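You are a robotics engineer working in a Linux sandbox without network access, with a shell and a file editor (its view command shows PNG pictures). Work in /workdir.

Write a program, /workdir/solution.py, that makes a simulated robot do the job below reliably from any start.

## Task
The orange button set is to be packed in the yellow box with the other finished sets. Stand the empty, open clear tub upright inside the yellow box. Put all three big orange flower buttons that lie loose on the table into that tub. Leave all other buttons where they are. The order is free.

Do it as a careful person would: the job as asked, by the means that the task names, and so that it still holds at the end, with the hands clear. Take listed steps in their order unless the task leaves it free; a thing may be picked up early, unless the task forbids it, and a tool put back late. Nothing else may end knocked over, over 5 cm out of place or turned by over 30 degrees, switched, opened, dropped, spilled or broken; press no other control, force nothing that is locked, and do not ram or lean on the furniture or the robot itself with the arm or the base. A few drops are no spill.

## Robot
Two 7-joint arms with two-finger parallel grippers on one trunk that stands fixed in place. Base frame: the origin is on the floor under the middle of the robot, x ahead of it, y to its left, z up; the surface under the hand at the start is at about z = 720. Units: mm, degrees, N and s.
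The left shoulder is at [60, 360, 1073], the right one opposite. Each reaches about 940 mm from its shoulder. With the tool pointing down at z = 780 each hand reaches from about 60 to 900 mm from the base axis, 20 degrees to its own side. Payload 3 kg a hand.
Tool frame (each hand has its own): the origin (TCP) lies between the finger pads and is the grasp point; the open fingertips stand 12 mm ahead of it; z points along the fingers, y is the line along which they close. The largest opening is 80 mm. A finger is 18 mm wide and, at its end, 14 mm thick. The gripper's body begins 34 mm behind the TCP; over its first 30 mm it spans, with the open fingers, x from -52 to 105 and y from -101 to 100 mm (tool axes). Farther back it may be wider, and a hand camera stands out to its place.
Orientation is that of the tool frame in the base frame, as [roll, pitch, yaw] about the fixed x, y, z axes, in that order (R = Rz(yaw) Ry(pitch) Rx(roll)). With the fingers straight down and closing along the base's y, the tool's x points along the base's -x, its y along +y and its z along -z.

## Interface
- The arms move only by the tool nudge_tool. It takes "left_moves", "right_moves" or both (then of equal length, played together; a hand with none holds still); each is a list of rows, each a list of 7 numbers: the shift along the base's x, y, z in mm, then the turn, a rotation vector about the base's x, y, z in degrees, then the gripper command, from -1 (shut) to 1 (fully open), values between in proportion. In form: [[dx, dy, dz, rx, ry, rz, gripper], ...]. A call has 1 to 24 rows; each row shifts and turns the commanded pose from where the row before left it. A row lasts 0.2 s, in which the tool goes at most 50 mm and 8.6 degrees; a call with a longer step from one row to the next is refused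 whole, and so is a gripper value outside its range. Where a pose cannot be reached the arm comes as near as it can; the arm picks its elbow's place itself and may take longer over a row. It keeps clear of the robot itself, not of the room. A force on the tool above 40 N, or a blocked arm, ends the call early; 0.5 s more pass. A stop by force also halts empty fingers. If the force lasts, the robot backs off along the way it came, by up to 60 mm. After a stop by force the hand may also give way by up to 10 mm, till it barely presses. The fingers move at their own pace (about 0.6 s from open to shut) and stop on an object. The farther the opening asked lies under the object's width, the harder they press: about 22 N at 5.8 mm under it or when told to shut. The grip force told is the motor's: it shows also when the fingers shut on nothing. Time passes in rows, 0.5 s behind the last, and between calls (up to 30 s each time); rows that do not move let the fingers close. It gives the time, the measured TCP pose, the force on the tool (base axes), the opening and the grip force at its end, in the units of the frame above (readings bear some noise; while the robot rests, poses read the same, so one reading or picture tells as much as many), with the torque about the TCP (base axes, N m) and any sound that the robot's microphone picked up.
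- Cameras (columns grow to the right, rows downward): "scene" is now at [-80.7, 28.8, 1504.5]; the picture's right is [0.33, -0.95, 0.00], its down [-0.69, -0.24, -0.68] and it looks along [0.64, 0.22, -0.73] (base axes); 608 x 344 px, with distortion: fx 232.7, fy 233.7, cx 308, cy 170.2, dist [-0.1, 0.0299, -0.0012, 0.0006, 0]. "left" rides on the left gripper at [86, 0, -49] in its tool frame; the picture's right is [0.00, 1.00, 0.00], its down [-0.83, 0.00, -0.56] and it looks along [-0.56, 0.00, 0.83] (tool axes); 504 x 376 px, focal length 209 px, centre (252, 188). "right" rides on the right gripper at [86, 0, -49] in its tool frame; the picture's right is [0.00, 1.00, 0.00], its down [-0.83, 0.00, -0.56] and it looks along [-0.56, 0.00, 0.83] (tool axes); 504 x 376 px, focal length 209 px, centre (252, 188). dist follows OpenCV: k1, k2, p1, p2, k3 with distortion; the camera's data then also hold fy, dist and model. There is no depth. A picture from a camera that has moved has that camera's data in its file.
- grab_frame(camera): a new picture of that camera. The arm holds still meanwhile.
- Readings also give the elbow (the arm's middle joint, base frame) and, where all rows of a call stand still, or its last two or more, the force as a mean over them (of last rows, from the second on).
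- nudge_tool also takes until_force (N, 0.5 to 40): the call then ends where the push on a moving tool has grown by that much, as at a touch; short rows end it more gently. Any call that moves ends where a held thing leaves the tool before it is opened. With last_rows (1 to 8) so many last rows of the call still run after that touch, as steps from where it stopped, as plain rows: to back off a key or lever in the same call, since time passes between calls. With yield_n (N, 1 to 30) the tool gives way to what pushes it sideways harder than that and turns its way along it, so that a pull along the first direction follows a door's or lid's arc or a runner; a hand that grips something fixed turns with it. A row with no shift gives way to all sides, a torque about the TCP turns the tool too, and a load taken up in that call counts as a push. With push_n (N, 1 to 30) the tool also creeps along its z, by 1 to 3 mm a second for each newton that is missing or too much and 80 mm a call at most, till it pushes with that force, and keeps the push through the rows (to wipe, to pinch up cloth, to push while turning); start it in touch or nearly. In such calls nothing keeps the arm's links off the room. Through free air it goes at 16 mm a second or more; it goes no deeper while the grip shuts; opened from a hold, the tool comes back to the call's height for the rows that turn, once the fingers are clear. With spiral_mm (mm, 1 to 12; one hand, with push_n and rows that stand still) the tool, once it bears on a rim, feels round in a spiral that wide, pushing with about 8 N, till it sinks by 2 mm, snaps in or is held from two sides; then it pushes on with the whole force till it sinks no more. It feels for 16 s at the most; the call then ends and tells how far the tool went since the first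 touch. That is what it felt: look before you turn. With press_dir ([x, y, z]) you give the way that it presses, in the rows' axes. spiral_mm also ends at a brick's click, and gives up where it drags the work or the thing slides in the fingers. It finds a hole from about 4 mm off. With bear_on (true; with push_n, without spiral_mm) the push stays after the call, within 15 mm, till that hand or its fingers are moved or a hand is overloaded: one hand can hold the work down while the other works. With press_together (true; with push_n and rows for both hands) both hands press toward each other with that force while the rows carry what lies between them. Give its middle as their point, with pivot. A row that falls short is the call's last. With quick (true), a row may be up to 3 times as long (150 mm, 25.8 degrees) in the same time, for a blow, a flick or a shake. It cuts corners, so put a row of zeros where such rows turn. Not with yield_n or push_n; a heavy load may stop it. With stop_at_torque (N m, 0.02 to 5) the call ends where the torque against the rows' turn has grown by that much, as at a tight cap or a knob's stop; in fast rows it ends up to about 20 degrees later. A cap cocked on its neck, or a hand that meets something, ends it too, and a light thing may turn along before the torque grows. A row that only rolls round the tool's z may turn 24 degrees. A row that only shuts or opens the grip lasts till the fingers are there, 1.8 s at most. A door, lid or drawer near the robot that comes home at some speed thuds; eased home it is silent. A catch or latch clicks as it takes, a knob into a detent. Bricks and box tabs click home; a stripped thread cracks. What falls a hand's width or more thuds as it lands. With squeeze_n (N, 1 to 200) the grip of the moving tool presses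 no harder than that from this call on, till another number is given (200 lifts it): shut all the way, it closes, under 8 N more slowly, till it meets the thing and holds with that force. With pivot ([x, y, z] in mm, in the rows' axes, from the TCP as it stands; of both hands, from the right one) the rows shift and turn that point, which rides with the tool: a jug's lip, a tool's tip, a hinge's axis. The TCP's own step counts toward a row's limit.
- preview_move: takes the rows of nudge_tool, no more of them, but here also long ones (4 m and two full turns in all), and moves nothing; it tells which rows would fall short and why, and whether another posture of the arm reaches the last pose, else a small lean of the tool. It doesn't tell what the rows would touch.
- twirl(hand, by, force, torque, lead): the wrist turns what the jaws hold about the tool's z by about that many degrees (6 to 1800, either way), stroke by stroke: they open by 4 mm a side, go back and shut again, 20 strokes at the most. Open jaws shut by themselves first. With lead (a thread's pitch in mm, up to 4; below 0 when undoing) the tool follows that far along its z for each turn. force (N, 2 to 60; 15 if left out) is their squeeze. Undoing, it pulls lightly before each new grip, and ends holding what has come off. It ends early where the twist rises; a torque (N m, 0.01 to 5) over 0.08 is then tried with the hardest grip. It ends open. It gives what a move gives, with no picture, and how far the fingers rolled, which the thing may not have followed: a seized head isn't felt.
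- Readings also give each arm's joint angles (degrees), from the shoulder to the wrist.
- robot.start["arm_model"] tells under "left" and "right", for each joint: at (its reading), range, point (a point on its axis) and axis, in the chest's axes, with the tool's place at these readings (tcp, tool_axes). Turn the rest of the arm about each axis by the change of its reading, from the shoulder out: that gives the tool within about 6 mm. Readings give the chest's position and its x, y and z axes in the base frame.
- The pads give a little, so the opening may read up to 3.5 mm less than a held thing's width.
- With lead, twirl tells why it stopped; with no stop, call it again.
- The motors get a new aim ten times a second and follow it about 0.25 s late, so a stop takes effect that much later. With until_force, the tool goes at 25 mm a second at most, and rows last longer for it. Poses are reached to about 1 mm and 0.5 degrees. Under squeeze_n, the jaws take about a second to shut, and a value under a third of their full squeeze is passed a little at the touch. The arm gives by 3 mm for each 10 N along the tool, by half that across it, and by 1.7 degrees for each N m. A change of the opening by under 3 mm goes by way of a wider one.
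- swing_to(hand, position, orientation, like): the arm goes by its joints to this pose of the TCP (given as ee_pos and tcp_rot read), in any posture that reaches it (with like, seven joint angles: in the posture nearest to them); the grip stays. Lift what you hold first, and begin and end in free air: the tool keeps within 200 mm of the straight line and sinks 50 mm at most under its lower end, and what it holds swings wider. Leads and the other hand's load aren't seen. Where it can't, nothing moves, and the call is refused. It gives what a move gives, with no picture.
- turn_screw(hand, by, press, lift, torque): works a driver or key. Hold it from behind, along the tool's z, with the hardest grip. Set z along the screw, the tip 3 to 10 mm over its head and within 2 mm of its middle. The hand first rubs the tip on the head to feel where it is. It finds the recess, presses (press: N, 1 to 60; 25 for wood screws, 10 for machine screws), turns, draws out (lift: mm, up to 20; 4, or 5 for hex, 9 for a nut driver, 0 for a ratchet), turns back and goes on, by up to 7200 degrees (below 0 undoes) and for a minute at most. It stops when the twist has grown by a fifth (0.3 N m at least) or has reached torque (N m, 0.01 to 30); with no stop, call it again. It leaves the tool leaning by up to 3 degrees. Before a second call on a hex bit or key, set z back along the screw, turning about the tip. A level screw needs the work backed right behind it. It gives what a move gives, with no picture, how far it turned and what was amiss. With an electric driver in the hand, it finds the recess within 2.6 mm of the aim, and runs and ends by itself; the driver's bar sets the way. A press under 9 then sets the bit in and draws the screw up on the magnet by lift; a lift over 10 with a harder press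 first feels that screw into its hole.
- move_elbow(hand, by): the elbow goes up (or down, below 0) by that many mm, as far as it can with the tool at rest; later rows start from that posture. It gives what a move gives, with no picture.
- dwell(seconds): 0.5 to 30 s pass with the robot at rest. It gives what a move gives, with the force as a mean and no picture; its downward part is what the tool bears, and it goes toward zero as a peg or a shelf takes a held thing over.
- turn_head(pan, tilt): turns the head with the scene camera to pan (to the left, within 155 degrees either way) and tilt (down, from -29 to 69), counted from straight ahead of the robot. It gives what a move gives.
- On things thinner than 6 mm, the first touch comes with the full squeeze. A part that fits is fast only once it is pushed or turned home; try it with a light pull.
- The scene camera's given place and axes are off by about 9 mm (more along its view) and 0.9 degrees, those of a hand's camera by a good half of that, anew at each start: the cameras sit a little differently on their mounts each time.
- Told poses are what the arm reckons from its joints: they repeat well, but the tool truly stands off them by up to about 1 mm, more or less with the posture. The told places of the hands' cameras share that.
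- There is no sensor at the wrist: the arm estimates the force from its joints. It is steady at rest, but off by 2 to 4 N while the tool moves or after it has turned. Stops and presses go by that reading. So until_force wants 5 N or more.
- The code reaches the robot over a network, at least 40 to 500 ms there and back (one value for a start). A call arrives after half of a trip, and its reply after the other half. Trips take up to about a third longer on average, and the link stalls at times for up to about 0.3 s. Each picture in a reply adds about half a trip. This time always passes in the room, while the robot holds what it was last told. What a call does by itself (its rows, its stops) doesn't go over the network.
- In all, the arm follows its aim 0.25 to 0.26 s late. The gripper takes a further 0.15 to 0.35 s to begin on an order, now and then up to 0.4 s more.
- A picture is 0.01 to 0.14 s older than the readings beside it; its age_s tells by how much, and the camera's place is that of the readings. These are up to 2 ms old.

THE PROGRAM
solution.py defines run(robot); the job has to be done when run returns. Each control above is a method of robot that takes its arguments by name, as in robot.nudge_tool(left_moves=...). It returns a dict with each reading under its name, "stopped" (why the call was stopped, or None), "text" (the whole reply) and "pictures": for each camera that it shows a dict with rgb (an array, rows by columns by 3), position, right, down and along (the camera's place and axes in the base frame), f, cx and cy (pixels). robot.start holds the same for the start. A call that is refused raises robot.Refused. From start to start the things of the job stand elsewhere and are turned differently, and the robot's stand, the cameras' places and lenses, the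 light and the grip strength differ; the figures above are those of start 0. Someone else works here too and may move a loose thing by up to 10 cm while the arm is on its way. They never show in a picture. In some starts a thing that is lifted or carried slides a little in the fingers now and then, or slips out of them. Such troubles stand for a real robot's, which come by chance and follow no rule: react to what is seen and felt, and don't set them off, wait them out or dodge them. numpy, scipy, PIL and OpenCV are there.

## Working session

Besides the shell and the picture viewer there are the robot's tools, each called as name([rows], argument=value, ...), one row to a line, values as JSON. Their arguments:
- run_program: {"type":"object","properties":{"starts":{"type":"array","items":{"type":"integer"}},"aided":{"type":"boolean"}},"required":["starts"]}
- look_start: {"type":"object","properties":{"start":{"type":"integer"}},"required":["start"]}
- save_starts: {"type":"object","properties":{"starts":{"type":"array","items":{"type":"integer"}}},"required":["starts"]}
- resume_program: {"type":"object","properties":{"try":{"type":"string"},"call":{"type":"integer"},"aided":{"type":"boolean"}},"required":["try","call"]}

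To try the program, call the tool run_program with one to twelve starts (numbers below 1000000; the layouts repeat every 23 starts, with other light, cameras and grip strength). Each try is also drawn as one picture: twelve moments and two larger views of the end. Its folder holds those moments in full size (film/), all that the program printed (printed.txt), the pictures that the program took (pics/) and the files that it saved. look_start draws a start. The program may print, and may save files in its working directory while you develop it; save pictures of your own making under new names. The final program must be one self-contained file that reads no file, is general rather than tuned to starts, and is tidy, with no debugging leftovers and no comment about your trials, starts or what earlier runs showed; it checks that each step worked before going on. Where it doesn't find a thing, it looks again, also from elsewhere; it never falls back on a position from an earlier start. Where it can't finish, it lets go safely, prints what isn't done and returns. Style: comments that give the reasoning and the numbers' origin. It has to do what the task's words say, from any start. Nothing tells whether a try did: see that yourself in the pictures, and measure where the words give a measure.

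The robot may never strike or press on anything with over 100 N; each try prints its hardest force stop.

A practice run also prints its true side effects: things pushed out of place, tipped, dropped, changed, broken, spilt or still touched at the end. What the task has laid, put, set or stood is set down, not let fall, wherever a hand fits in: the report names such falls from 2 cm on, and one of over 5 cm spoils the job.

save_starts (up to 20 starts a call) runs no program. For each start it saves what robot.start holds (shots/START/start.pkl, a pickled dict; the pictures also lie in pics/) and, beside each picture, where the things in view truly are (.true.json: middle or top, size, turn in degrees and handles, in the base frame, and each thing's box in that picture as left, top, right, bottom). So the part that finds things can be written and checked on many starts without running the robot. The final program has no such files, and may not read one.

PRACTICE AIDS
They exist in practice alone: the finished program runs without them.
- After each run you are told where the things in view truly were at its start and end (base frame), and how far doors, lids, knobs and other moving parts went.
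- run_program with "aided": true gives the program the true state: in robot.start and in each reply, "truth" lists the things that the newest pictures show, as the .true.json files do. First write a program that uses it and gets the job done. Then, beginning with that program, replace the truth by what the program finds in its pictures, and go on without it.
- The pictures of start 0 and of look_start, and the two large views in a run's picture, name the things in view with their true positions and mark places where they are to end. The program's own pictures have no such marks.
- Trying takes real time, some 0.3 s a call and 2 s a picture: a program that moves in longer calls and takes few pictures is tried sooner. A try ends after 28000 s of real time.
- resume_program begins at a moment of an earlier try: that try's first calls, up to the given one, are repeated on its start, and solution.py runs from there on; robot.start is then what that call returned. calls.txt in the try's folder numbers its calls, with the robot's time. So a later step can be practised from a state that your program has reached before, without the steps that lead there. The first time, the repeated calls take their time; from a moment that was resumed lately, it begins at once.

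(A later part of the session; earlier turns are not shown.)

View /workdir/dev/a.png

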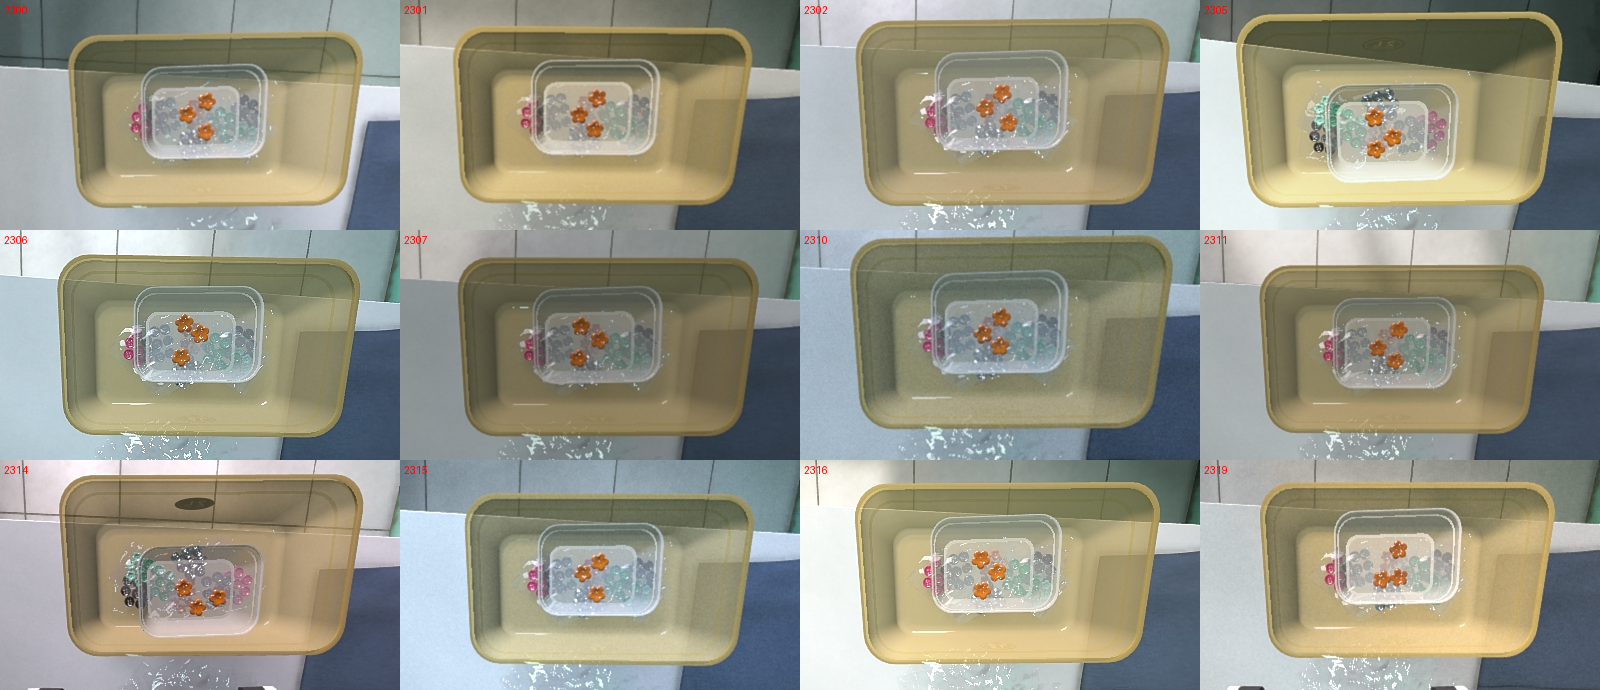

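View /workdir/dev/b.png

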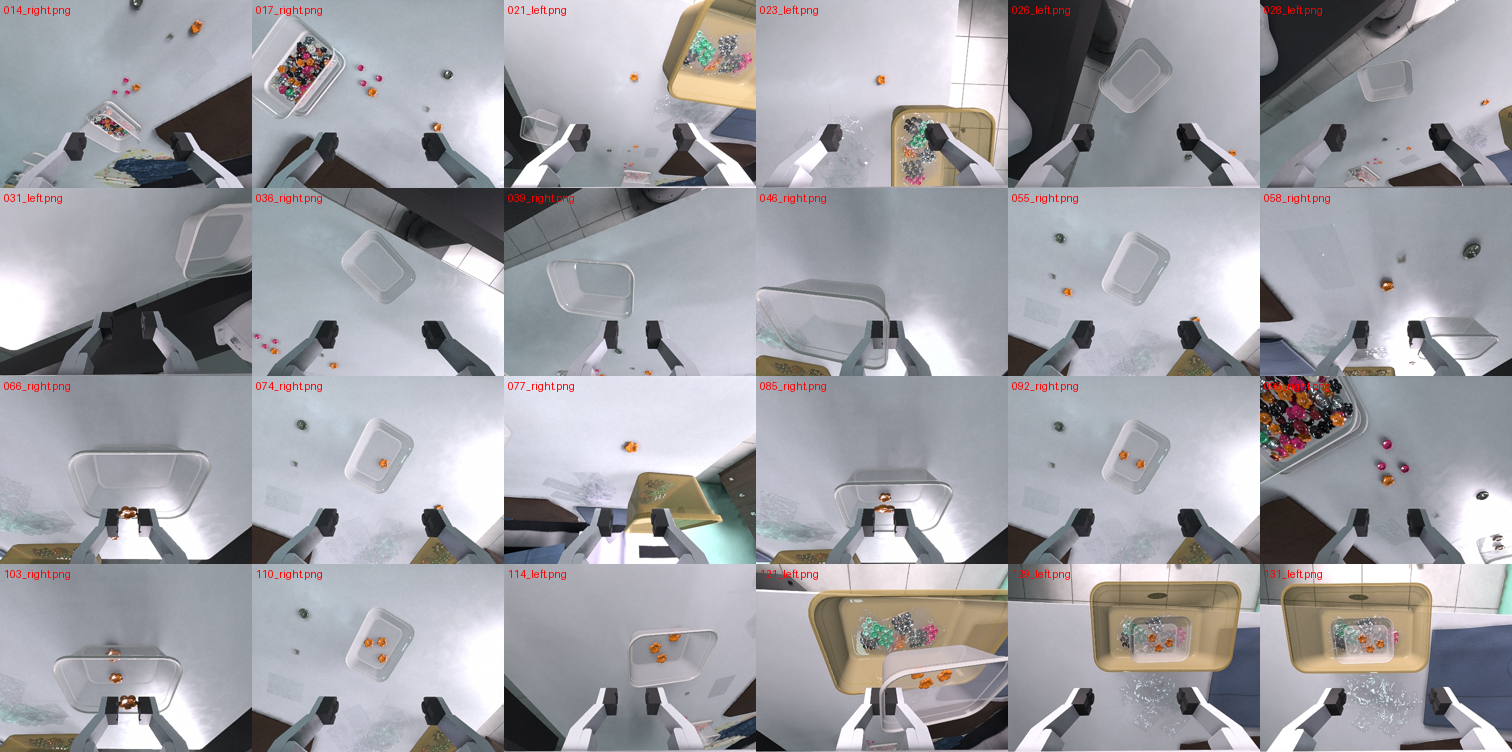

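run_program(starts=[4603,4604,4608,4609,4612,4613,4617,4618,4620,4621,4622], aided=false)

```text
start 4603: the program ran to its end; ended at 149 s after 90 calls; force stops 0; side effects: none; picture: runs/031_start4603/film.png
truly, at the start (base frame, mm): sorting tub middle [417.0, 14.0, 740.0], turned -112.0 degrees; yellow box top [590.0, 170.0, 722.0], turned 94.0 degrees; unzipped bag middle [649.0, -227.0, 721.0], its own corners [[669.0, -182.0, 721.0], [617.0, -189.0, 720.0], [628.0, -266.0, 721.0], [679.0, -259.0, 721.0]], 100% lying open; yellow box middle [590.0, 170.0, 761.0], turned 94.0 degrees; 18 mm spare button middle [480.0, -240.0, 722.0], turned -90.0 degrees; silver button bag middle [596.0, 182.0, 732.0], its own corners [[548.0, 191.0, 730.0], [567.0, 144.0, 743.0], [639.0, 172.0, 736.0], [620.0, 218.0, 724.0]], 100% lying open; 12 mm domed button middle [601.0, 189.0, 729.0], turned 101.0 degrees; 12 mm domed button middle [599.0, 178.0, 731.0], turned 102.0 degrees; 12 mm domed button middle [595.0, 199.0, 727.0], turned 125.0 degrees; 12 mm domed button middle [573.0, 191.0, 729.0], turned 104.0 degrees; 12 mm domed button middle [588.0, 174.0, 732.0], turned 101.0 degrees; 12 mm domed button middle [584.0, 195.0, 727.0], turned 103.0 degrees; 12 mm domed button middle [579.0, 181.0, 730.0], turned 106.0 degrees; 12 mm domed button middle [590.0, 186.0, 729.0], turned 103.0 degrees; empty zip bag middle [646.0, -42.0, 721.0], its own corners [[601.0, -61.0, 721.0], [644.0, -91.0, 721.0], [688.0, -27.0, 721.0], [646.0, 3.0, 724.0]], 100% lying open; 12 mm button middle [555.0, 176.0, 731.0], turned 93.0 degrees
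truly, at the end (base frame, mm): sorting tub middle [593.0, 157.0, 754.0], turned -86.0 degrees; yellow box top [590.0, 170.0, 722.0], turned 94.0 degrees; 20 mm spare flower button middle [598.0, 171.0, 738.0], turned 147.0 degrees; 20 mm spare flower button middle [582.0, 157.0, 739.0], turned 119.0 degrees; 20 mm spare flower button middle [600.0, 142.0, 738.0], turned 159.0 degrees; 15 mm domed button middle [585.0, -489.0, 727.0], turned -26.0 degrees; 15 mm button middle [598.0, -476.0, 730.0], turned 48.0 degrees; 15 mm flower button middle [601.0, -434.0, 733.0], turned -57.0 degrees; 12.5 mm domed button middle [593.0, -448.0, 727.0], turned 167.0 degrees; 15 mm flower button middle [615.0, -474.0, 730.0], turned 102.0 degrees; 15 mm flower button middle [618.0, -463.0, 733.0], turned -81.0 degrees; 12.5 mm button middle [571.0, -384.0, 722.0], turned -70.0 degrees; 15 mm flower button middle [631.0, -477.0, 731.0], turned -61.0 degrees; mixed button tub middle [643.0, -467.0, 745.0], turned -93.0 degrees; 15 mm button middle [631.0, -436.0, 730.0], turned 103.0 degrees; 15 mm button middle [641.0, -448.0, 732.0], turned -117.0 degrees
Done.

start 4604: the program ran to its end; ended at 1033 s after 387 calls; force stops 0; side effects: none; picture: runs/031_start4604/film.png
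truly, at the start (base frame, mm): sorting tub middle [422.0, -212.0, 740.0], turned -72.0 degrees; yellow box top [671.0, 176.0, 722.0], turned -88.0 degrees; 20 mm spare flower button middle [744.0, -253.0, 722.0], turned 0.0 degrees; 20 mm spare flower button middle [435.0, 119.0, 722.0], turned -12.0 degrees; 20 mm spare flower button middle [449.0, -358.0, 722.0], turned -32.0 degrees; yellow box middle [671.0, 176.0, 761.0], turned -88.0 degrees; 12 mm button middle [606.0, 176.0, 724.0], turned -70.0 degrees; 12 mm button middle [616.0, 168.0, 724.0], turned -66.0 degrees; 12 mm button middle [629.0, 178.0, 729.0], turned -77.0 degrees; 12 mm button middle [606.0, 189.0, 724.0], turned -82.0 degrees; pink button bag middle [629.0, 173.0, 724.0], its own corners [[611.0, 219.0, 724.0], [580.0, 177.0, 727.0], [642.0, 131.0, 723.0], [673.0, 172.0, 723.0]], 100% lying open; grey button bag middle [641.0, 174.0, 727.0], its own corners [[653.0, 222.0, 724.0], [604.0, 206.0, 732.0], [627.0, 132.0, 727.0], [676.0, 148.0, 722.0]], 100% lying open; 12 mm button middle [614.0, 198.0, 724.0], turned -69.0 degrees; silver button bag middle [664.0, 164.0, 732.0], its own corners [[712.0, 154.0, 730.0], [695.0, 201.0, 743.0], [622.0, 176.0, 736.0], [639.0, 129.0, 724.0]], 100% lying open; empty zip bag middle [668.0, 31.0, 723.0], its own corners [[645.0, 75.0, 720.0], [619.0, 30.0, 721.0], [686.0, -9.0, 723.0], [713.0, 36.0, 723.0]], 100% lying open; orange button bag middle [661.0, 188.0, 728.0], its own corners [[709.0, 181.0, 722.0], [689.0, 229.0, 726.0], [619.0, 198.0, 734.0], [638.0, 151.0, 729.0]], 100% lying open
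truly, at the end (base frame, mm): sorting tub middle [422.0, -212.0, 740.0], turned -72.0 degrees; yellow box top [671.0, 176.0, 722.0], turned -88.0 degrees; 20 mm spare flower button middle [431.0, -208.0, 724.0], turned 18.0 degrees; 20 mm spare flower button middle [418.0, -230.0, 724.0], turned -3.0 degrees; 20 mm spare flower button middle [411.0, -199.0, 724.0], turned 47.0 degrees; 15 mm domed button middle [635.0, -489.0, 727.0], turned -26.0 degrees; 15 mm button middle [648.0, -476.0, 730.0], turned 48.0 degrees; 15 mm flower button middle [651.0, -434.0, 733.0], turned -57.0 degrees; 12.5 mm button middle [621.0, -384.0, 722.0], turned -70.0 degrees; 12.5 mm button middle [616.0, -343.0, 722.0], turned -50.0 degrees; mixed button tub middle [693.0, -467.0, 745.0], turned -93.0 degrees; 12.5 mm button middle [642.0, -362.0, 722.0], turned -90.0 degrees; mixed button tub lid middle [697.0, -463.0, 723.0], turned -93.0 degrees; 18 mm spare button middle [530.0, -240.0, 722.0], turned -90.0 degrees; yellow box middle [671.0, 176.0, 761.0], turned -88.0 degrees; orange button bag middle [661.0, 188.0, 728.0], its own corners [[709.0, 181.0, 722.0], [689.0, 229.0, 726.0], [619.0, 198.0, 734.0], [638.0, 151.0, 729.0]], 100% lying open
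Not done: tub not in the box

start 4608: the program ran to its end; ended at 214 s after 111 calls; force stops 0; side effects: none; picture: runs/031_start4608/film.png
truly, at the start (base frame, mm): sorting tub middle [370.0, -137.0, 740.0], turned -92.0 degrees; yellow box top [718.0, 154.0, 722.0], turned -87.0 degrees; 20 mm spare flower button middle [519.0, -204.0, 722.0], turned 147.0 degrees; 20 mm spare flower button middle [488.0, -203.0, 722.0], turned -132.0 degrees; 18 mm spare button middle [530.0, -240.0, 722.0], turned -90.0 degrees; 12.5 mm button middle [616.0, -343.0, 722.0], turned -50.0 degrees; yellow box middle [718.0, 154.0, 761.0], turned -87.0 degrees; silver button bag middle [711.0, 143.0, 732.0], its own corners [[760.0, 135.0, 731.0], [740.0, 181.0, 744.0], [669.0, 153.0, 736.0], [688.0, 107.0, 724.0]], 100% lying open; 12 mm domed button middle [709.0, 148.0, 732.0], turned -78.0 degrees; 12 mm domed button middle [719.0, 152.0, 732.0], turned -78.0 degrees; 12 mm button middle [676.0, 156.0, 729.0], turned -75.0 degrees; 12 mm button middle [684.0, 166.0, 729.0], turned -59.0 degrees; 12 mm button middle [672.0, 169.0, 729.0], turned -60.0 degrees; 12 mm domed button middle [707.0, 137.0, 729.0], turned -78.0 degrees; grey button bag middle [688.0, 152.0, 727.0], its own corners [[699.0, 200.0, 724.0], [650.0, 183.0, 732.0], [675.0, 110.0, 727.0], [724.0, 127.0, 722.0]], 100% lying open; orange button bag middle [708.0, 167.0, 728.0], its own corners [[756.0, 161.0, 722.0], [735.0, 207.0, 726.0], [665.0, 175.0, 734.0], [686.0, 128.0, 729.0]], 100% lying open
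truly, at the end (base frame, mm): sorting tub middle [717.0, 168.0, 754.0], turned -86.0 degrees; yellow box top [718.0, 154.0, 722.0], turned -87.0 degrees; 20 mm spare flower button middle [707.0, 182.0, 737.0], turned -170.0 degrees; 20 mm spare flower button middle [711.0, 153.0, 738.0], turned -121.0 degrees; 20 mm spare flower button middle [727.0, 169.0, 738.0], turned -10.0 degrees; 15 mm domed button middle [635.0, -489.0, 727.0], turned -26.0 degrees; mixed button tub middle [693.0, -467.0, 745.0], turned -93.0 degrees; mixed button tub lid middle [697.0, -463.0, 723.0], turned -93.0 degrees; 18 mm spare button middle [530.0, -240.0, 722.0], turned -90.0 degrees; unzipped bag middle [699.0, -227.0, 721.0], its own corners [[719.0, -182.0, 721.0], [667.0, -189.0, 720.0], [678.0, -266.0, 721.0], [729.0, -259.0, 721.0]], 100% lying open
Looking again, as the fingers did not get hold of a button
Done.

start 4609: the program ran to its end; ended at 163 s after 90 calls; force stops 0; side effects: none; picture: runs/031_start4609/film.png
truly, at the start (base frame, mm): sorting tub middle [545.0, -214.0, 740.0], turned 51.0 degrees; yellow box top [668.0, 104.0, 722.0], turned -87.0 degrees; 20 mm spare flower button middle [330.0, -212.0, 722.0], turned 22.0 degrees; 20 mm spare flower button middle [401.0, 73.0, 722.0], turned -159.0 degrees; 20 mm spare flower button middle [356.0, -128.0, 722.0], turned -16.0 degrees; 18 mm spare button middle [480.0, -290.0, 722.0], turned -90.0 degrees; 12.5 mm button middle [566.0, -393.0, 722.0], turned -50.0 degrees; yellow box middle [668.0, 104.0, 761.0], turned -87.0 degrees; 12 mm button middle [603.0, 103.0, 724.0], turned -69.0 degrees; 12.5 mm button middle [592.0, -412.0, 722.0], turned -90.0 degrees; 12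 mm button middle [622.0, 119.0, 729.0], turned -60.0 degrees; 12 mm button middle [611.0, 125.0, 724.0], turned -68.0 degrees; 12 mm button middle [613.0, 95.0, 724.0], turned -64.0 degrees; 12 mm button middle [614.0, 108.0, 724.0], turned -89.0 degrees; 12.5 mm button middle [571.0, -434.0, 722.0], turned -70.0 degrees; pink button bag middle [626.0, 100.0, 724.0], its own corners [[607.0, 146.0, 725.0], [577.0, 104.0, 727.0], [640.0, 59.0, 723.0], [670.0, 101.0, 723.0]], 100% lying open
truly, at the end (base frame, mm): sorting tub middle [666.0, 115.0, 754.0], turned 94.0 degrees; yellow box top [668.0, 104.0, 722.0], turned -87.0 degrees; 20 mm spare flower button middle [656.0, 116.0, 738.0], turned 75.0 degrees; 20 mm spare flower button middle [675.0, 101.0, 738.0], turned -154.0 degrees; 20 mm spare flower button middle [680.0, 129.0, 739.0], turned 7.0 degrees; 15 mm flower button middle [601.0, -484.0, 733.0], turned -57.0 degrees; 12.5 mm button middle [571.0, -434.0, 722.0], turned -70.0 degrees; 12.5 mm domed button middle [593.0, -498.0, 727.0], turned 167.0 degrees; 15 mm domed button middle [585.0, -539.0, 727.0], turned -26.0 degrees; 15 mm button middle [598.0, -526.0, 730.0], turned 48.0 degrees; 12.5 mm domed button middle [604.0, -504.0, 730.0], turned 135.0 degrees; 12.5 mm button middle [566.0, -393.0, 722.0], turned -50.0 degrees; 15 mm flower button middle [619.0, -513.0, 733.0], turned -81.0 degrees; 15 mm flower button middle [615.0, -524.0, 730.0], turned 102.0 degrees; 12.5 mm button middle [592.0, -412.0, 722.0], turned -90.0 degrees; 12.5 mm button middle [631.0, -508.0, 733.0], turned 28.0 degrees
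Done.

start 4612: the program ran to its end; ended at 160 s after 90 calls; force stops 0; side effects: none; picture: runs/031_start4612/film.png
truly, at the start (base frame, mm): sorting tub middle [421.0, -4.0, 740.0], turned -42.0 degrees; yellow box top [668.0, 154.0, 722.0], turned -87.0 degrees; 20 mm spare flower button middle [418.0, -159.0, 722.0], turned 168.0 degrees; 20 mm spare flower button middle [422.0, 140.0, 722.0], turned -70.0 degrees; 20 mm spare flower button middle [505.0, -169.0, 722.0], turned -55.0 degrees; 18 mm spare button middle [480.0, -240.0, 722.0], turned -90.0 degrees; yellow box middle [668.0, 154.0, 761.0], turned -87.0 degrees; unzipped bag middle [649.0, -227.0, 721.0], its own corners [[669.0, -182.0, 721.0], [617.0, -189.0, 720.0], [628.0, -266.0, 721.0], [679.0, -259.0, 721.0]], 100% lying open; 12 mm button middle [622.0, 169.0, 729.0], turned -60.0 degrees; 12 mm button middle [611.0, 175.0, 724.0], turned -68.0 degrees; 12 mm button middle [603.0, 165.0, 724.0], turned -81.0 degrees; 12 mm button middle [630.0, 179.0, 727.0], turned -53.0 degrees; 12 mm button middle [603.0, 153.0, 724.0], turned -69.0 degrees; 12 mm button middle [626.0, 155.0, 729.0], turned -75.0 degrees; 12 mm button middle [614.0, 158.0, 724.0], turned -89.0 degrees; 12.5 mm button middle [566.0, -343.0, 722.0], turned -50.0 degrees
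truly, at the end (base frame, mm): sorting tub middle [666.0, 168.0, 754.0], turned -87.0 degrees; yellow box top [668.0, 154.0, 722.0], turned -87.0 degrees; 20 mm spare flower button middle [677.0, 170.0, 738.0], turned 132.0 degrees; 20 mm spare flower button middle [658.0, 151.0, 738.0], turned -68.0 degrees; 20 mm spare flower button middle [656.0, 181.0, 737.0], turned -68.0 degrees; 15 mm domed button middle [585.0, -489.0, 727.0], turned -26.0 degrees; 15 mm button middle [598.0, -476.0, 730.0], turned 48.0 degrees; 15 mm domed button middle [599.0, -488.0, 729.0], turned 84.0 degrees; 15 mm flower button middle [601.0, -434.0, 733.0], turned -57.0 degrees; 12.5 mm domed button middle [604.0, -454.0, 730.0], turned 135.0 degrees; 15 mm flower button middle [615.0, -474.0, 730.0], turned 102.0 degrees; 15 mm flower button middle [618.0, -463.0, 733.0], turned -81.0 degrees; 12.5 mm button middle [571.0, -384.0, 722.0], turned -70.0 degrees; 12.5 mm button middle [631.0, -459.0, 733.0], turned 28.0 degrees; 15 mm flower button middle [631.0, -477.0, 731.0], turned -61.0 degrees; mixed button tub middle [643.0, -467.0, 745.0], turned -93.0 degrees
Done.

start 4613: the program ran to its end; ended at 211 s after 111 calls; force stops 1, the hardest at 40 N; side effects: none; picture: runs/031_start4613/film.png
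truly, at the start (base frame, mm): sorting tub middle [257.0, 5.0, 740.0], turned -117.0 degrees; yellow box top [618.0, 204.0, 722.0], turned -87.0 degrees; 20 mm spare flower button middle [412.0, 38.0, 722.0], turned -35.0 degrees; 20 mm spare flower button middle [392.0, 239.0, 722.0], turned 166.0 degrees; 20 mm spare flower button middle [497.0, -171.0, 722.0], turned 108.0 degrees; yellow box middle [618.0, 204.0, 761.0], turned -87.0 degrees; 12 mm button middle [572.0, 219.0, 729.0], turned -60.0 degrees; 12 mm button middle [561.0, 225.0, 724.0], turned -68.0 degrees; 12 mm button middle [553.0, 216.0, 724.0], turned -81.0 degrees; 12 mm button middle [553.0, 203.0, 724.0], turned -69.0 degrees; 12 mm button middle [576.0, 206.0, 729.0], turned -75.0 degrees; 12 mm button middle [564.0, 208.0, 724.0], turned -89.0 degrees; unzipped bag middle [599.0, -177.0, 721.0], its own corners [[619.0, -132.0, 721.0], [567.0, -139.0, 720.0], [578.0, -216.0, 721.0], [629.0, -209.0, 721.0]], 100% lying open; pink button bag middle [576.0, 200.0, 724.0], its own corners [[557.0, 246.0, 725.0], [527.0, 204.0, 727.0], [590.0, 159.0, 723.0], [620.0, 201.0, 723.0]], 100% lying open; grey button bag middle [588.0, 202.0, 727.0], its own corners [[599.0, 250.0, 724.0], [550.0, 233.0, 732.0], [575.0, 160.0, 727.0], [624.0, 177.0, 722.0]], 100% lying open; orange button bag middle [608.0, 217.0, 728.0], its own corners [[656.0, 211.0, 722.0], [635.0, 257.0, 726.0], [565.0, 225.0, 734.0], [586.0, 178.0, 729.0]], 100% lying open
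truly, at the end (base frame, mm): sorting tub middle [618.0, 213.0, 754.0], turned -87.0 degrees; yellow box top [618.0, 204.0, 722.0], turned -87.0 degrees; 20 mm spare flower button middle [648.0, 229.0, 739.0], turned 151.0 degrees; 20 mm spare flower button middle [651.0, 201.0, 739.0], turned -83.0 degrees; 20 mm spare flower button middle [630.0, 215.0, 738.0], turned 89.0 degrees; 15 mm domed button middle [535.0, -439.0, 727.0], turned -26.0 degrees; 12.5 mm flower button middle [555.0, -447.0, 730.0], turned 52.0 degrees; 15 mm button middle [548.0, -426.0, 730.0], turned 48.0 degrees; 15 mm domed button middle [549.0, -437.0, 729.0], turned 84.0 degrees; 15 mm flower button middle [565.0, -424.0, 730.0], turned 102.0 degrees; 12.5 mm domed button middle [554.0, -404.0, 730.0], turned 135.0 degrees; 15 mm flower button middle [569.0, -413.0, 733.0], turned -81.0 degrees; 12.5 mm domed button middle [543.0, -398.0, 727.0], turned 167.0 degrees; 12.5 mm button middle [570.0, -434.0, 728.0], turned -97.0 degrees; 15 mm flower button middle [551.0, -384.0, 733.0], turned -57.0 degrees; 12.5 mm domed button middle [590.0, -445.0, 734.0], turned -161.0 degrees
Looking again, as the left hand lost what it held
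Done.

start 4617: the program ran to its end; ended at 227 s after 110 calls; force stops 0; side effects: none; picture: runs/031_start4617/film.png
truly, at the start (base frame, mm): sorting tub middle [400.0, -4.0, 740.0], turned -95.0 degrees; yellow box top [668.0, 154.0, 722.0], turned -87.0 degrees; 20 mm spare flower button middle [375.0, -79.0, 722.0], turned 70.0 degrees; 20 mm spare flower button middle [588.0, -163.0, 722.0], turned 116.0 degrees; 12.5 mm button middle [571.0, -384.0, 722.0], turned -70.0 degrees; 12.5 mm button middle [566.0, -343.0, 722.0], turned -50.0 degrees; 15 mm flower button middle [601.0, -434.0, 733.0], turned -57.0 degrees; 12.5 mm button middle [592.0, -362.0, 722.0], turned -90.0 degrees; 12.5 mm domed button middle [604.0, -454.0, 730.0], turned 135.0 degrees; 15 mm button middle [598.0, -476.0, 730.0], turned 48.0 degrees; 15 mm flower button middle [619.0, -463.0, 733.0], turned -81.0 degrees; 15 mm button middle [631.0, -436.0, 730.0], turned 103.0 degrees; 15 mm domed button middle [585.0, -489.0, 727.0], turned -26.0 degrees; 18 mm spare button middle [480.0, -240.0, 722.0], turned -90.0 degrees; 15 mm flower button middle [615.0, -474.0, 730.0], turned 102.0 degrees; 15 mm domed button middle [599.0, -487.0, 729.0], turned 84.0 degrees
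truly, at the end (base frame, mm): sorting tub middle [667.0, 169.0, 754.0], turned -87.0 degrees; yellow box top [668.0, 154.0, 722.0], turned -87.0 degrees; 20 mm spare flower button middle [678.0, 155.0, 739.0], turned -87.0 degrees; 20 mm spare flower button middle [659.0, 169.0, 738.0], turned 77.0 degrees; 20 mm spare flower button middle [680.0, 184.0, 738.0], turned 106.0 degrees; 15 mm domed button middle [585.0, -489.0, 727.0], turned -26.0 degrees; 15 mm button middle [598.0, -476.0, 730.0], turned 48.0 degrees; 15 mm flower button middle [601.0, -434.0, 733.0], turned -57.0 degrees; 12.5 mm domed button middle [604.0, -454.0, 730.0], turned 135.0 degrees; 15 mm flower button middle [615.0, -474.0, 730.0], turned 102.0 degrees; 15 mm flower button middle [619.0, -463.0, 733.0], turned -81.0 degrees; 12.5 mm button middle [571.0, -384.0, 722.0], turned -70.0 degrees; 15 mm flower button middle [631.0, -477.0, 731.0], turned -61.0 degrees; mixed button tub middle [643.0, -467.0, 745.0], turned -93.0 degrees; 15 mm button middle [631.0, -436.0, 730.0], turned 103.0 degrees; 15 mm button middle [641.0, -448.0, 732.0], turned -117.0 degrees
Looking again, as the fingers did not get hold of a button
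Done.

start 4618: the program ran to its end; ended at 174 s after 90 calls; force stops 0; side effects: none; picture: runs/031_start4618/film.png
truly, at the start (base frame, mm): sorting tub middle [378.0, -9.0, 740.0], turned -153.0 degrees; yellow box top [668.0, 154.0, 722.0], turned -87.0 degrees; 20 mm spare flower button middle [699.0, -284.0, 722.0], turned 163.0 degrees; 20 mm spare flower button middle [545.0, -96.0, 722.0], turned 89.0 degrees; 20 mm spare flower button middle [589.0, -170.0, 722.0], turned 46.0 degrees; 18 mm spare button middle [480.0, -240.0, 722.0], turned -90.0 degrees; 12.5 mm button middle [566.0, -343.0, 722.0], turned -50.0 degrees; unzipped bag middle [649.0, -227.0, 721.0], its own corners [[669.0, -182.0, 721.0], [617.0, -189.0, 720.0], [628.0, -266.0, 721.0], [679.0, -259.0, 721.0]], 100% lying open; yellow box middle [668.0, 154.0, 761.0], turned -87.0 degrees; 12.5 mm button middle [592.0, -362.0, 722.0], turned -90.0 degrees; 12 mm button middle [603.0, 166.0, 724.0], turned -81.0 degrees; 12.5 mm button middle [571.0, -384.0, 722.0], turned -70.0 degrees; pink button bag middle [626.0, 150.0, 724.0], its own corners [[607.0, 196.0, 725.0], [577.0, 154.0, 727.0], [640.0, 109.0, 723.0], [670.0, 151.0, 723.0]], 100% lying open; grey button bag middle [638.0, 152.0, 727.0], its own corners [[649.0, 200.0, 724.0], [600.0, 183.0, 732.0], [625.0, 110.0, 727.0], [674.0, 127.0, 722.0]], 100% lying open; silver button bag middle [661.0, 143.0, 732.0], its own corners [[710.0, 135.0, 731.0], [690.0, 181.0, 744.0], [619.0, 153.0, 736.0], [638.0, 107.0, 724.0]], 100% lying open; orange button bag middle [658.0, 167.0, 728.0], its own corners [[706.0, 161.0, 722.0], [685.0, 207.0, 726.0], [615.0, 175.0, 734.0], [636.0, 128.0, 729.0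]], 100% lying open
truly, at the end (base frame, mm): sorting tub middle [668.0, 168.0, 754.0], turned -87.0 degrees; yellow box top [668.0, 154.0, 722.0], turned -87.0 degrees; 20 mm spare flower button middle [682.0, 151.0, 739.0], turned -164.0 degrees; 20 mm spare flower button middle [678.0, 184.0, 738.0], turned 77.0 degrees; 20 mm spare flower button middle [657.0, 168.0, 738.0], turned 78.0 degrees; 15 mm domed button middle [585.0, -489.0, 727.0], turned -26.0 degrees; 15 mm button middle [598.0, -476.0, 730.0], turned 48.0 degrees; 15 mm flower button middle [601.0, -434.0, 733.0], turned -57.0 degrees; 12.5 mm domed button middle [604.0, -454.0, 730.0], turned 135.0 degrees; 15 mm flower button middle [619.0, -463.0, 733.0], turned -81.0 degrees; 12.5 mm button middle [571.0, -384.0, 722.0], turned -70.0 degrees; 15 mm flower button middle [631.0, -477.0, 731.0], turned -61.0 degrees; mixed button tub middle [643.0, -467.0, 745.0], turned -93.0 degrees; 15 mm button middle [631.0, -436.0, 730.0], turned 103.0 degrees; 15 mm button middle [641.0, -448.0, 732.0], turned -117.0 degrees; 12.5 mm button middle [566.0, -343.0, 722.0], turned -50.0 degrees
Done.

start 4620: the program ran to its end; ended at 213 s after 122 calls; force stops 0; side effects: none; picture: runs/031_start4620/film.png
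truly, at the start (base frame, mm): sorting tub middle [477.0, -92.0, 740.0], turned 4.0 degrees; yellow box top [668.0, 104.0, 722.0], turned -87.0 degrees; 20 mm spare flower button middle [405.0, -236.0, 722.0], turned -118.0 degrees; 20 mm spare flower button middle [431.0, 95.0, 722.0], turned -172.0 degrees; 20 mm spare flower button middle [394.0, -337.0, 722.0], turned 118.0 degrees; 18 mm spare button middle [480.0, -290.0, 722.0], turned -90.0 degrees; 12.5 mm button middle [571.0, -434.0, 722.0], turned -70.0 degrees; 15 mm flower button middle [601.0, -484.0, 733.0], turned -57.0 degrees; 15 mm button middle [631.0, -486.0, 730.0], turned 103.0 degrees; 15 mm button middle [598.0, -526.0, 730.0], turned 48.0 degrees; 15 mm flower button middle [619.0, -513.0, 733.0], turned -81.0 degrees; mixed button tub middle [643.0, -517.0, 745.0], turned -93.0 degrees; 15 mm flower button middle [631.0, -527.0, 731.0], turned -61.0 degrees; unzipped bag middle [649.0, -277.0, 721.0], its own corners [[669.0, -232.0, 721.0], [617.0, -239.0, 720.0], [628.0, -316.0, 721.0], [679.0, -309.0, 721.0]], 100% lying open; mixed button tub lid middle [647.0, -513.0, 723.0], turned -93.0 degrees; empty zip bag middle [612.0, -26.0, 722.0], its own corners [[566.0, -10.0, 720.0], [577.0, -61.0, 721.0], [653.0, -43.0, 723.0], [642.0, 7.0, 723.0]], 100% lying open
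truly, at the end (base frame, mm): sorting tub middle [665.0, 120.0, 755.0], turned -87.0 degrees; yellow box top [668.0, 104.0, 722.0], turned -87.0 degrees; 20 mm spare flower button middle [658.0, 128.0, 738.0], turned 73.0 degrees; 20 mm spare flower button middle [677.0, 119.0, 739.0], turned 10.0 degrees; 20 mm spare flower button middle [662.0, 98.0, 739.0], turned -29.0 degrees; 15 mm flower button middle [601.0, -484.0, 733.0], turned -57.0 degrees; 12.5 mm button middle [571.0, -434.0, 722.0], turned -70.0 degrees; 15 mm domed button middle [585.0, -539.0, 727.0], turned -26.0 degrees; 15 mm button middle [598.0, -526.0, 730.0], turned 48.0 degrees; 12.5 mm domed button middle [604.0, -504.0, 730.0], turned 135.0 degrees; 12.5 mm button middle [566.0, -393.0, 722.0], turned -50.0 degrees; 15 mm flower button middle [619.0, -513.0, 733.0], turned -81.0 degrees; 15 mm flower button middle [615.0, -524.0, 730.0], turned 102.0 degrees; 12.5 mm button middle [592.0, -412.0, 722.0], turned -90.0 degrees; 15 mm button middle [631.0, -486.0, 730.0], turned 103.0 degrees; mixed button tub middle [643.0, -517.0, 745.0], turned -93.0 degrees
Looking again, as the fingers did not get hold of a button
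Done.

start 4621: the program ran to its end; ended at 216 s after 98 calls; force stops 0; side effects: none; picture: runs/031_start4621/film.png
truly, at the start (base frame, mm): sorting tub middle [390.0, -198.0, 740.0], turned 8.0 degrees; yellow box top [668.0, 154.0, 722.0], turned -87.0 degrees; 20 mm spare flower button middle [661.0, -107.0, 722.0], turned 180.0 degrees; 20 mm spare flower button middle [282.0, -56.0, 722.0], turned 85.0 degrees; 20 mm spare flower button middle [453.0, -111.0, 722.0], turned 139.0 degrees; yellow box middle [668.0, 154.0, 761.0], turned -87.0 degrees; 18 mm spare button middle [480.0, -240.0, 722.0], turned -90.0 degrees; 12.5 mm button middle [566.0, -343.0, 722.0], turned -50.0 degrees; 12 mm button middle [622.0, 169.0, 729.0], turned -60.0 degrees; silver button bag middle [661.0, 143.0, 732.0], its own corners [[710.0, 135.0, 731.0], [690.0, 181.0, 744.0], [619.0, 153.0, 736.0], [638.0, 107.0, 724.0]], 100% lying open; 12 mm button middle [634.0, 165.0, 729.0], turned -59.0 degrees; 12 mm button middle [630.0, 179.0, 727.0], turned -53.0 degrees; grey button bag middle [638.0, 152.0, 727.0], its own corners [[649.0, 200.0, 724.0], [600.0, 183.0, 732.0], [625.0, 110.0, 727.0], [674.0, 126.0, 722.0]], 100% lying open; 12 mm domed button middle [657.0, 137.0, 729.0], turned -78.0 degrees; orange button bag middle [658.0, 167.0, 728.0], its own corners [[706.0, 160.0, 722.0], [685.0, 207.0, 726.0], [615.0, 175.0, 734.0], [636.0, 128.0, 729.0]], 100% lying open; 12 mm button middle [614.0, 158.0, 724.0], turned -89.0 degrees
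truly, at the end (base frame, mm): sorting tub middle [666.0, 164.0, 754.0], turned 92.0 degrees; yellow box top [668.0, 154.0, 722.0], turned -87.0 degrees; 20 mm spare flower button middle [675.0, 146.0, 738.0], turned 168.0 degrees; 20 mm spare flower button middle [641.0, 168.0, 737.0], turned 72.0 degrees; 20 mm spare flower button middle [677.0, 172.0, 738.0], turned 123.0 degrees; 15 mm domed button middle [585.0, -489.0, 727.0], turned -26.0 degrees; 15 mm button middle [598.0, -476.0, 730.0], turned 48.0 degrees; 15 mm flower button middle [601.0, -434.0, 733.0], turned -57.0 degrees; 12.5 mm domed button middle [593.0, -448.0, 727.0], turned 167.0 degrees; 12.5 mm domed button middle [604.0, -454.0, 730.0], turned 135.0 degrees; 15 mm flower button middle [615.0, -474.0, 730.0], turned 102.0 degrees; 15 mm flower button middle [618.0, -463.0, 733.0], turned -81.0 degrees; 12.5 mm button middle [571.0, -384.0, 722.0], turned -70.0 degrees; 15 mm flower button middle [631.0, -477.0, 731.0], turned -61.0 degrees; mixed button tub middle [643.0, -467.0, 745.0], turned -93.0 degrees; 15 mm button middle [631.0, -436.0, 730.0], turned 103.0 degrees
Looking again, as the right hand lost what it held
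Done.

start 4622: the program ran to its end; ended at 1091 s after 586 calls; force stops 0; side effects: none; picture: runs/031_start4622/film.png
truly, at the start (base frame, mm): sorting tub middle [379.0, -224.0, 740.0], turned -26.0 degrees; yellow box top [668.0, 154.0, 722.0], turned -87.0 degrees; 20 mm spare flower button middle [706.0, -206.0, 722.0], turned -131.0 degrees; 20 mm spare flower button middle [389.0, 169.0, 722.0], turned -173.0 degrees; 20 mm spare flower button middle [476.0, -105.0, 722.0], turned 75.0 degrees; yellow box middle [668.0, 154.0, 761.0], turned -87.0 degrees; silver button bag middle [661.0, 143.0, 732.0], its own corners [[710.0, 135.0, 731.0], [690.0, 181.0, 744.0], [619.0, 153.0, 736.0], [638.0, 107.0, 724.0]], 100% lying open; 12 mm domed button middle [659.0, 148.0, 732.0], turned -78.0 degrees; 12 mm domed button middle [669.0, 152.0, 732.0], turned -78.0 degrees; 12 mm domed button middle [657.0, 137.0, 729.0], turned -78.0 degrees; 12 mm button middle [637.0, 152.0, 729.0], turned -74.0 degrees; 12 mm button middle [626.0, 155.0, 729.0], turned -75.0 degrees; 18 mm spare button middle [480.0, -240.0, 722.0], turned -90.0 degrees; 12 mm domed button middle [679.0, 144.0, 731.0], turned -74.0 degrees; 12 mm button middle [634.0, 165.0, 729.0], turned -59.0 degrees; 12 mm domed button middle [668.0, 140.0, 729.0], turned -77.0 degrees
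truly, at the end (base frame, mm): sorting tub middle [379.0, -224.0, 740.0], turned -26.0 degrees; yellow box top [668.0, 154.0, 722.0], turned -87.0 degrees; 20 mm spare flower button middle [706.0, -206.0, 722.0], turned -131.0 degrees; 20 mm spare flower button middle [389.0, 169.0, 722.0], turned -173.0 degrees; 20 mm spare flower button middle [476.0, -105.0, 722.0], turned 75.0 degrees; 15 mm domed button middle [585.0, -489.0, 727.0], turned -26.0 degrees; 15 mm button middle [598.0, -476.0, 730.0], turned 48.0 degrees; 15 mm flower button middle [601.0, -434.0, 733.0], turned -57.0 degrees; 12.5 mm domed button middle [604.0, -454.0, 730.0], turned 135.0 degrees; 15 mm flower button middle [615.0, -474.0, 730.0], turned 102.0 degrees; 15 mm flower button middle [618.0, -463.0, 733.0], turned -81.0 degrees; 12.5 mm button middle [571.0, -384.0, 722.0], turned -70.0 degrees; 15 mm flower button middle [631.0, -477.0, 731.0], turned -61.0 degrees; mixed button tub middle [643.0, -467.0, 745.0], turned -93.0 degrees; 15 mm button middle [631.0, -436.0, 730.0], turned 103.0 degrees; 15 mm button middle [641.0, -448.0, 732.0], turned -117.0 degrees
Looking again, as the clear tub was not found standing
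Looking again, as the clear tub was not found standing
Looking again, as the clear tub was not found standing
Looking again, as the clear tub was not found standing
Looking again, as the clear tub was not found standing
Looking again, as the clear tub was not found standing
Looking again, as the clear tub was not found standing
Looking again, as the clear tub was not found standing
Looking again, as the clear tub was not found standing
Looking again, as the clear tub was not found standing
Looking again, as the clear tub was not found standing
Looking again, as the clear tub was not found standing
Looking again, as the clear tub was not found standing
Looking again, as the clear tub was not found standing
Not done: 3 of the 3 orange buttons not seen in the tub; tub not in the box
```

```bash
cd /workdir; ls; ls runs | tail -30; wc -l src/*.py; ls runs/031_start4604 runs/031_start4622; head -80 runs/031_start4604/calls.txt
```

```text
__pycache__
backup
dev
pics
runs
shots
solution.py
src
start0
025_start707
025_start808
025_start909
026_start808
027_start808
028_start808
029_start808
030_start2300
030_start2301
030_start2302
030_start2305
030_start2306
030_start2307
030_start2310
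030_start2311
030_start2314
030_start2315
030_start2316
030_start2319
031_start4603
031_start4604
031_start4608
031_start4609
031_start4612
031_start4613
031_start4617
031_start4618
031_start4620
031_start4621
031_start4622
   55 src/0_head.py
  237 src/1_vision.py
   37 src/2_calib.py
  159 src/3_outline.py
  210 src/4_hand.py
  598 src/5_job.py
   53 src/9_dev.py
   17 src/9_drop.py
 1366 total
runs/031_start4604:
calls.txt
film
film.png
pics
printed.txt
solution.py

runs/031_start4622:
calls.txt
film
film.png
pics
printed.txt
solution.py
1 1.6 s nudge_tool
2 3.0 s nudge_tool
3 3.2 s grab_frame
4 5.3 s nudge_tool
5 5.4 s grab_frame
6 8.4 s nudge_tool
7 10.4 s nudge_tool
8 10.5 s grab_frame
9 12.7 s nudge_tool
10 12.8 s grab_frame
11 15.2 s nudge_tool
12 15.3 s grab_frame
13 19.1 s nudge_tool
14 19.2 s grab_frame
15 22.0 s nudge_tool
16 24.6 s nudge_tool
17 24.8 s grab_frame
18 28.5 s nudge_tool
19 28.7 s grab_frame
20 35.5 s nudge_tool
21 38.0 s nudge_tool
22 38.1 s grab_frame
23 40.4 s nudge_tool
24 40.6 s grab_frame
25 45.5 s nudge_tool
26 45.6 s grab_frame
27 47.3 s nudge_tool
28 47.4 s grab_frame
29 48.4 s nudge_tool
30 51.8 s nudge_tool
31 52.6 s nudge_tool
32 55.0 s nudge_tool
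33 55.9 s nudge_tool
34 59.3 s nudge_tool
35 59.5 s grab_frame
36 61.0 s nudge_tool
37 64.0 s nudge_tool
38 65.5 s nudge_tool
39 66.7 s nudge_tool
40 70.2 s nudge_tool
41 70.3 s grab_frame
42 73.5 s nudge_tool
43 73.7 s grab_frame
44 74.7 s nudge_tool
45 77.9 s nudge_tool
46 79.2 s nudge_tool
47 81.7 s nudge_tool
48 82.5 s nudge_tool
49 85.4 s nudge_tool
50 85.5 s grab_frame
51 86.9 s nudge_tool
52 90.0 s nudge_tool
53 91.4 s nudge_tool
54 92.7 s nudge_tool
55 96.1 s nudge_tool
56 96.2 s grab_frame
57 100.5 s nudge_tool
58 100.7 s grab_frame
59 102.2 s nudge_tool
60 105.9 s nudge_tool
61 106.7 s nudge_tool
62 109.3 s nudge_tool
63 110.3 s nudge_tool
64 113.4 s nudge_tool
65 113.5 s grab_frame
66 115.1 s nudge_tool
67 118.1 s nudge_tool
68 119.6 s nudge_tool
69 120.8 s nudge_tool
70 124.3 s nudge_tool
71 124.4 s grab_frame
72 128.1 s nudge_tool
73 133.3 s nudge_tool
74 133.4 s grab_frame
75 139.1 s nudge_tool
76 141.6 s nudge_tool
77 141.7 s grab_frame
78 145.3 s nudge_tool
79 150.5 s nudge_tool
80 150.7 s grab_frame
```

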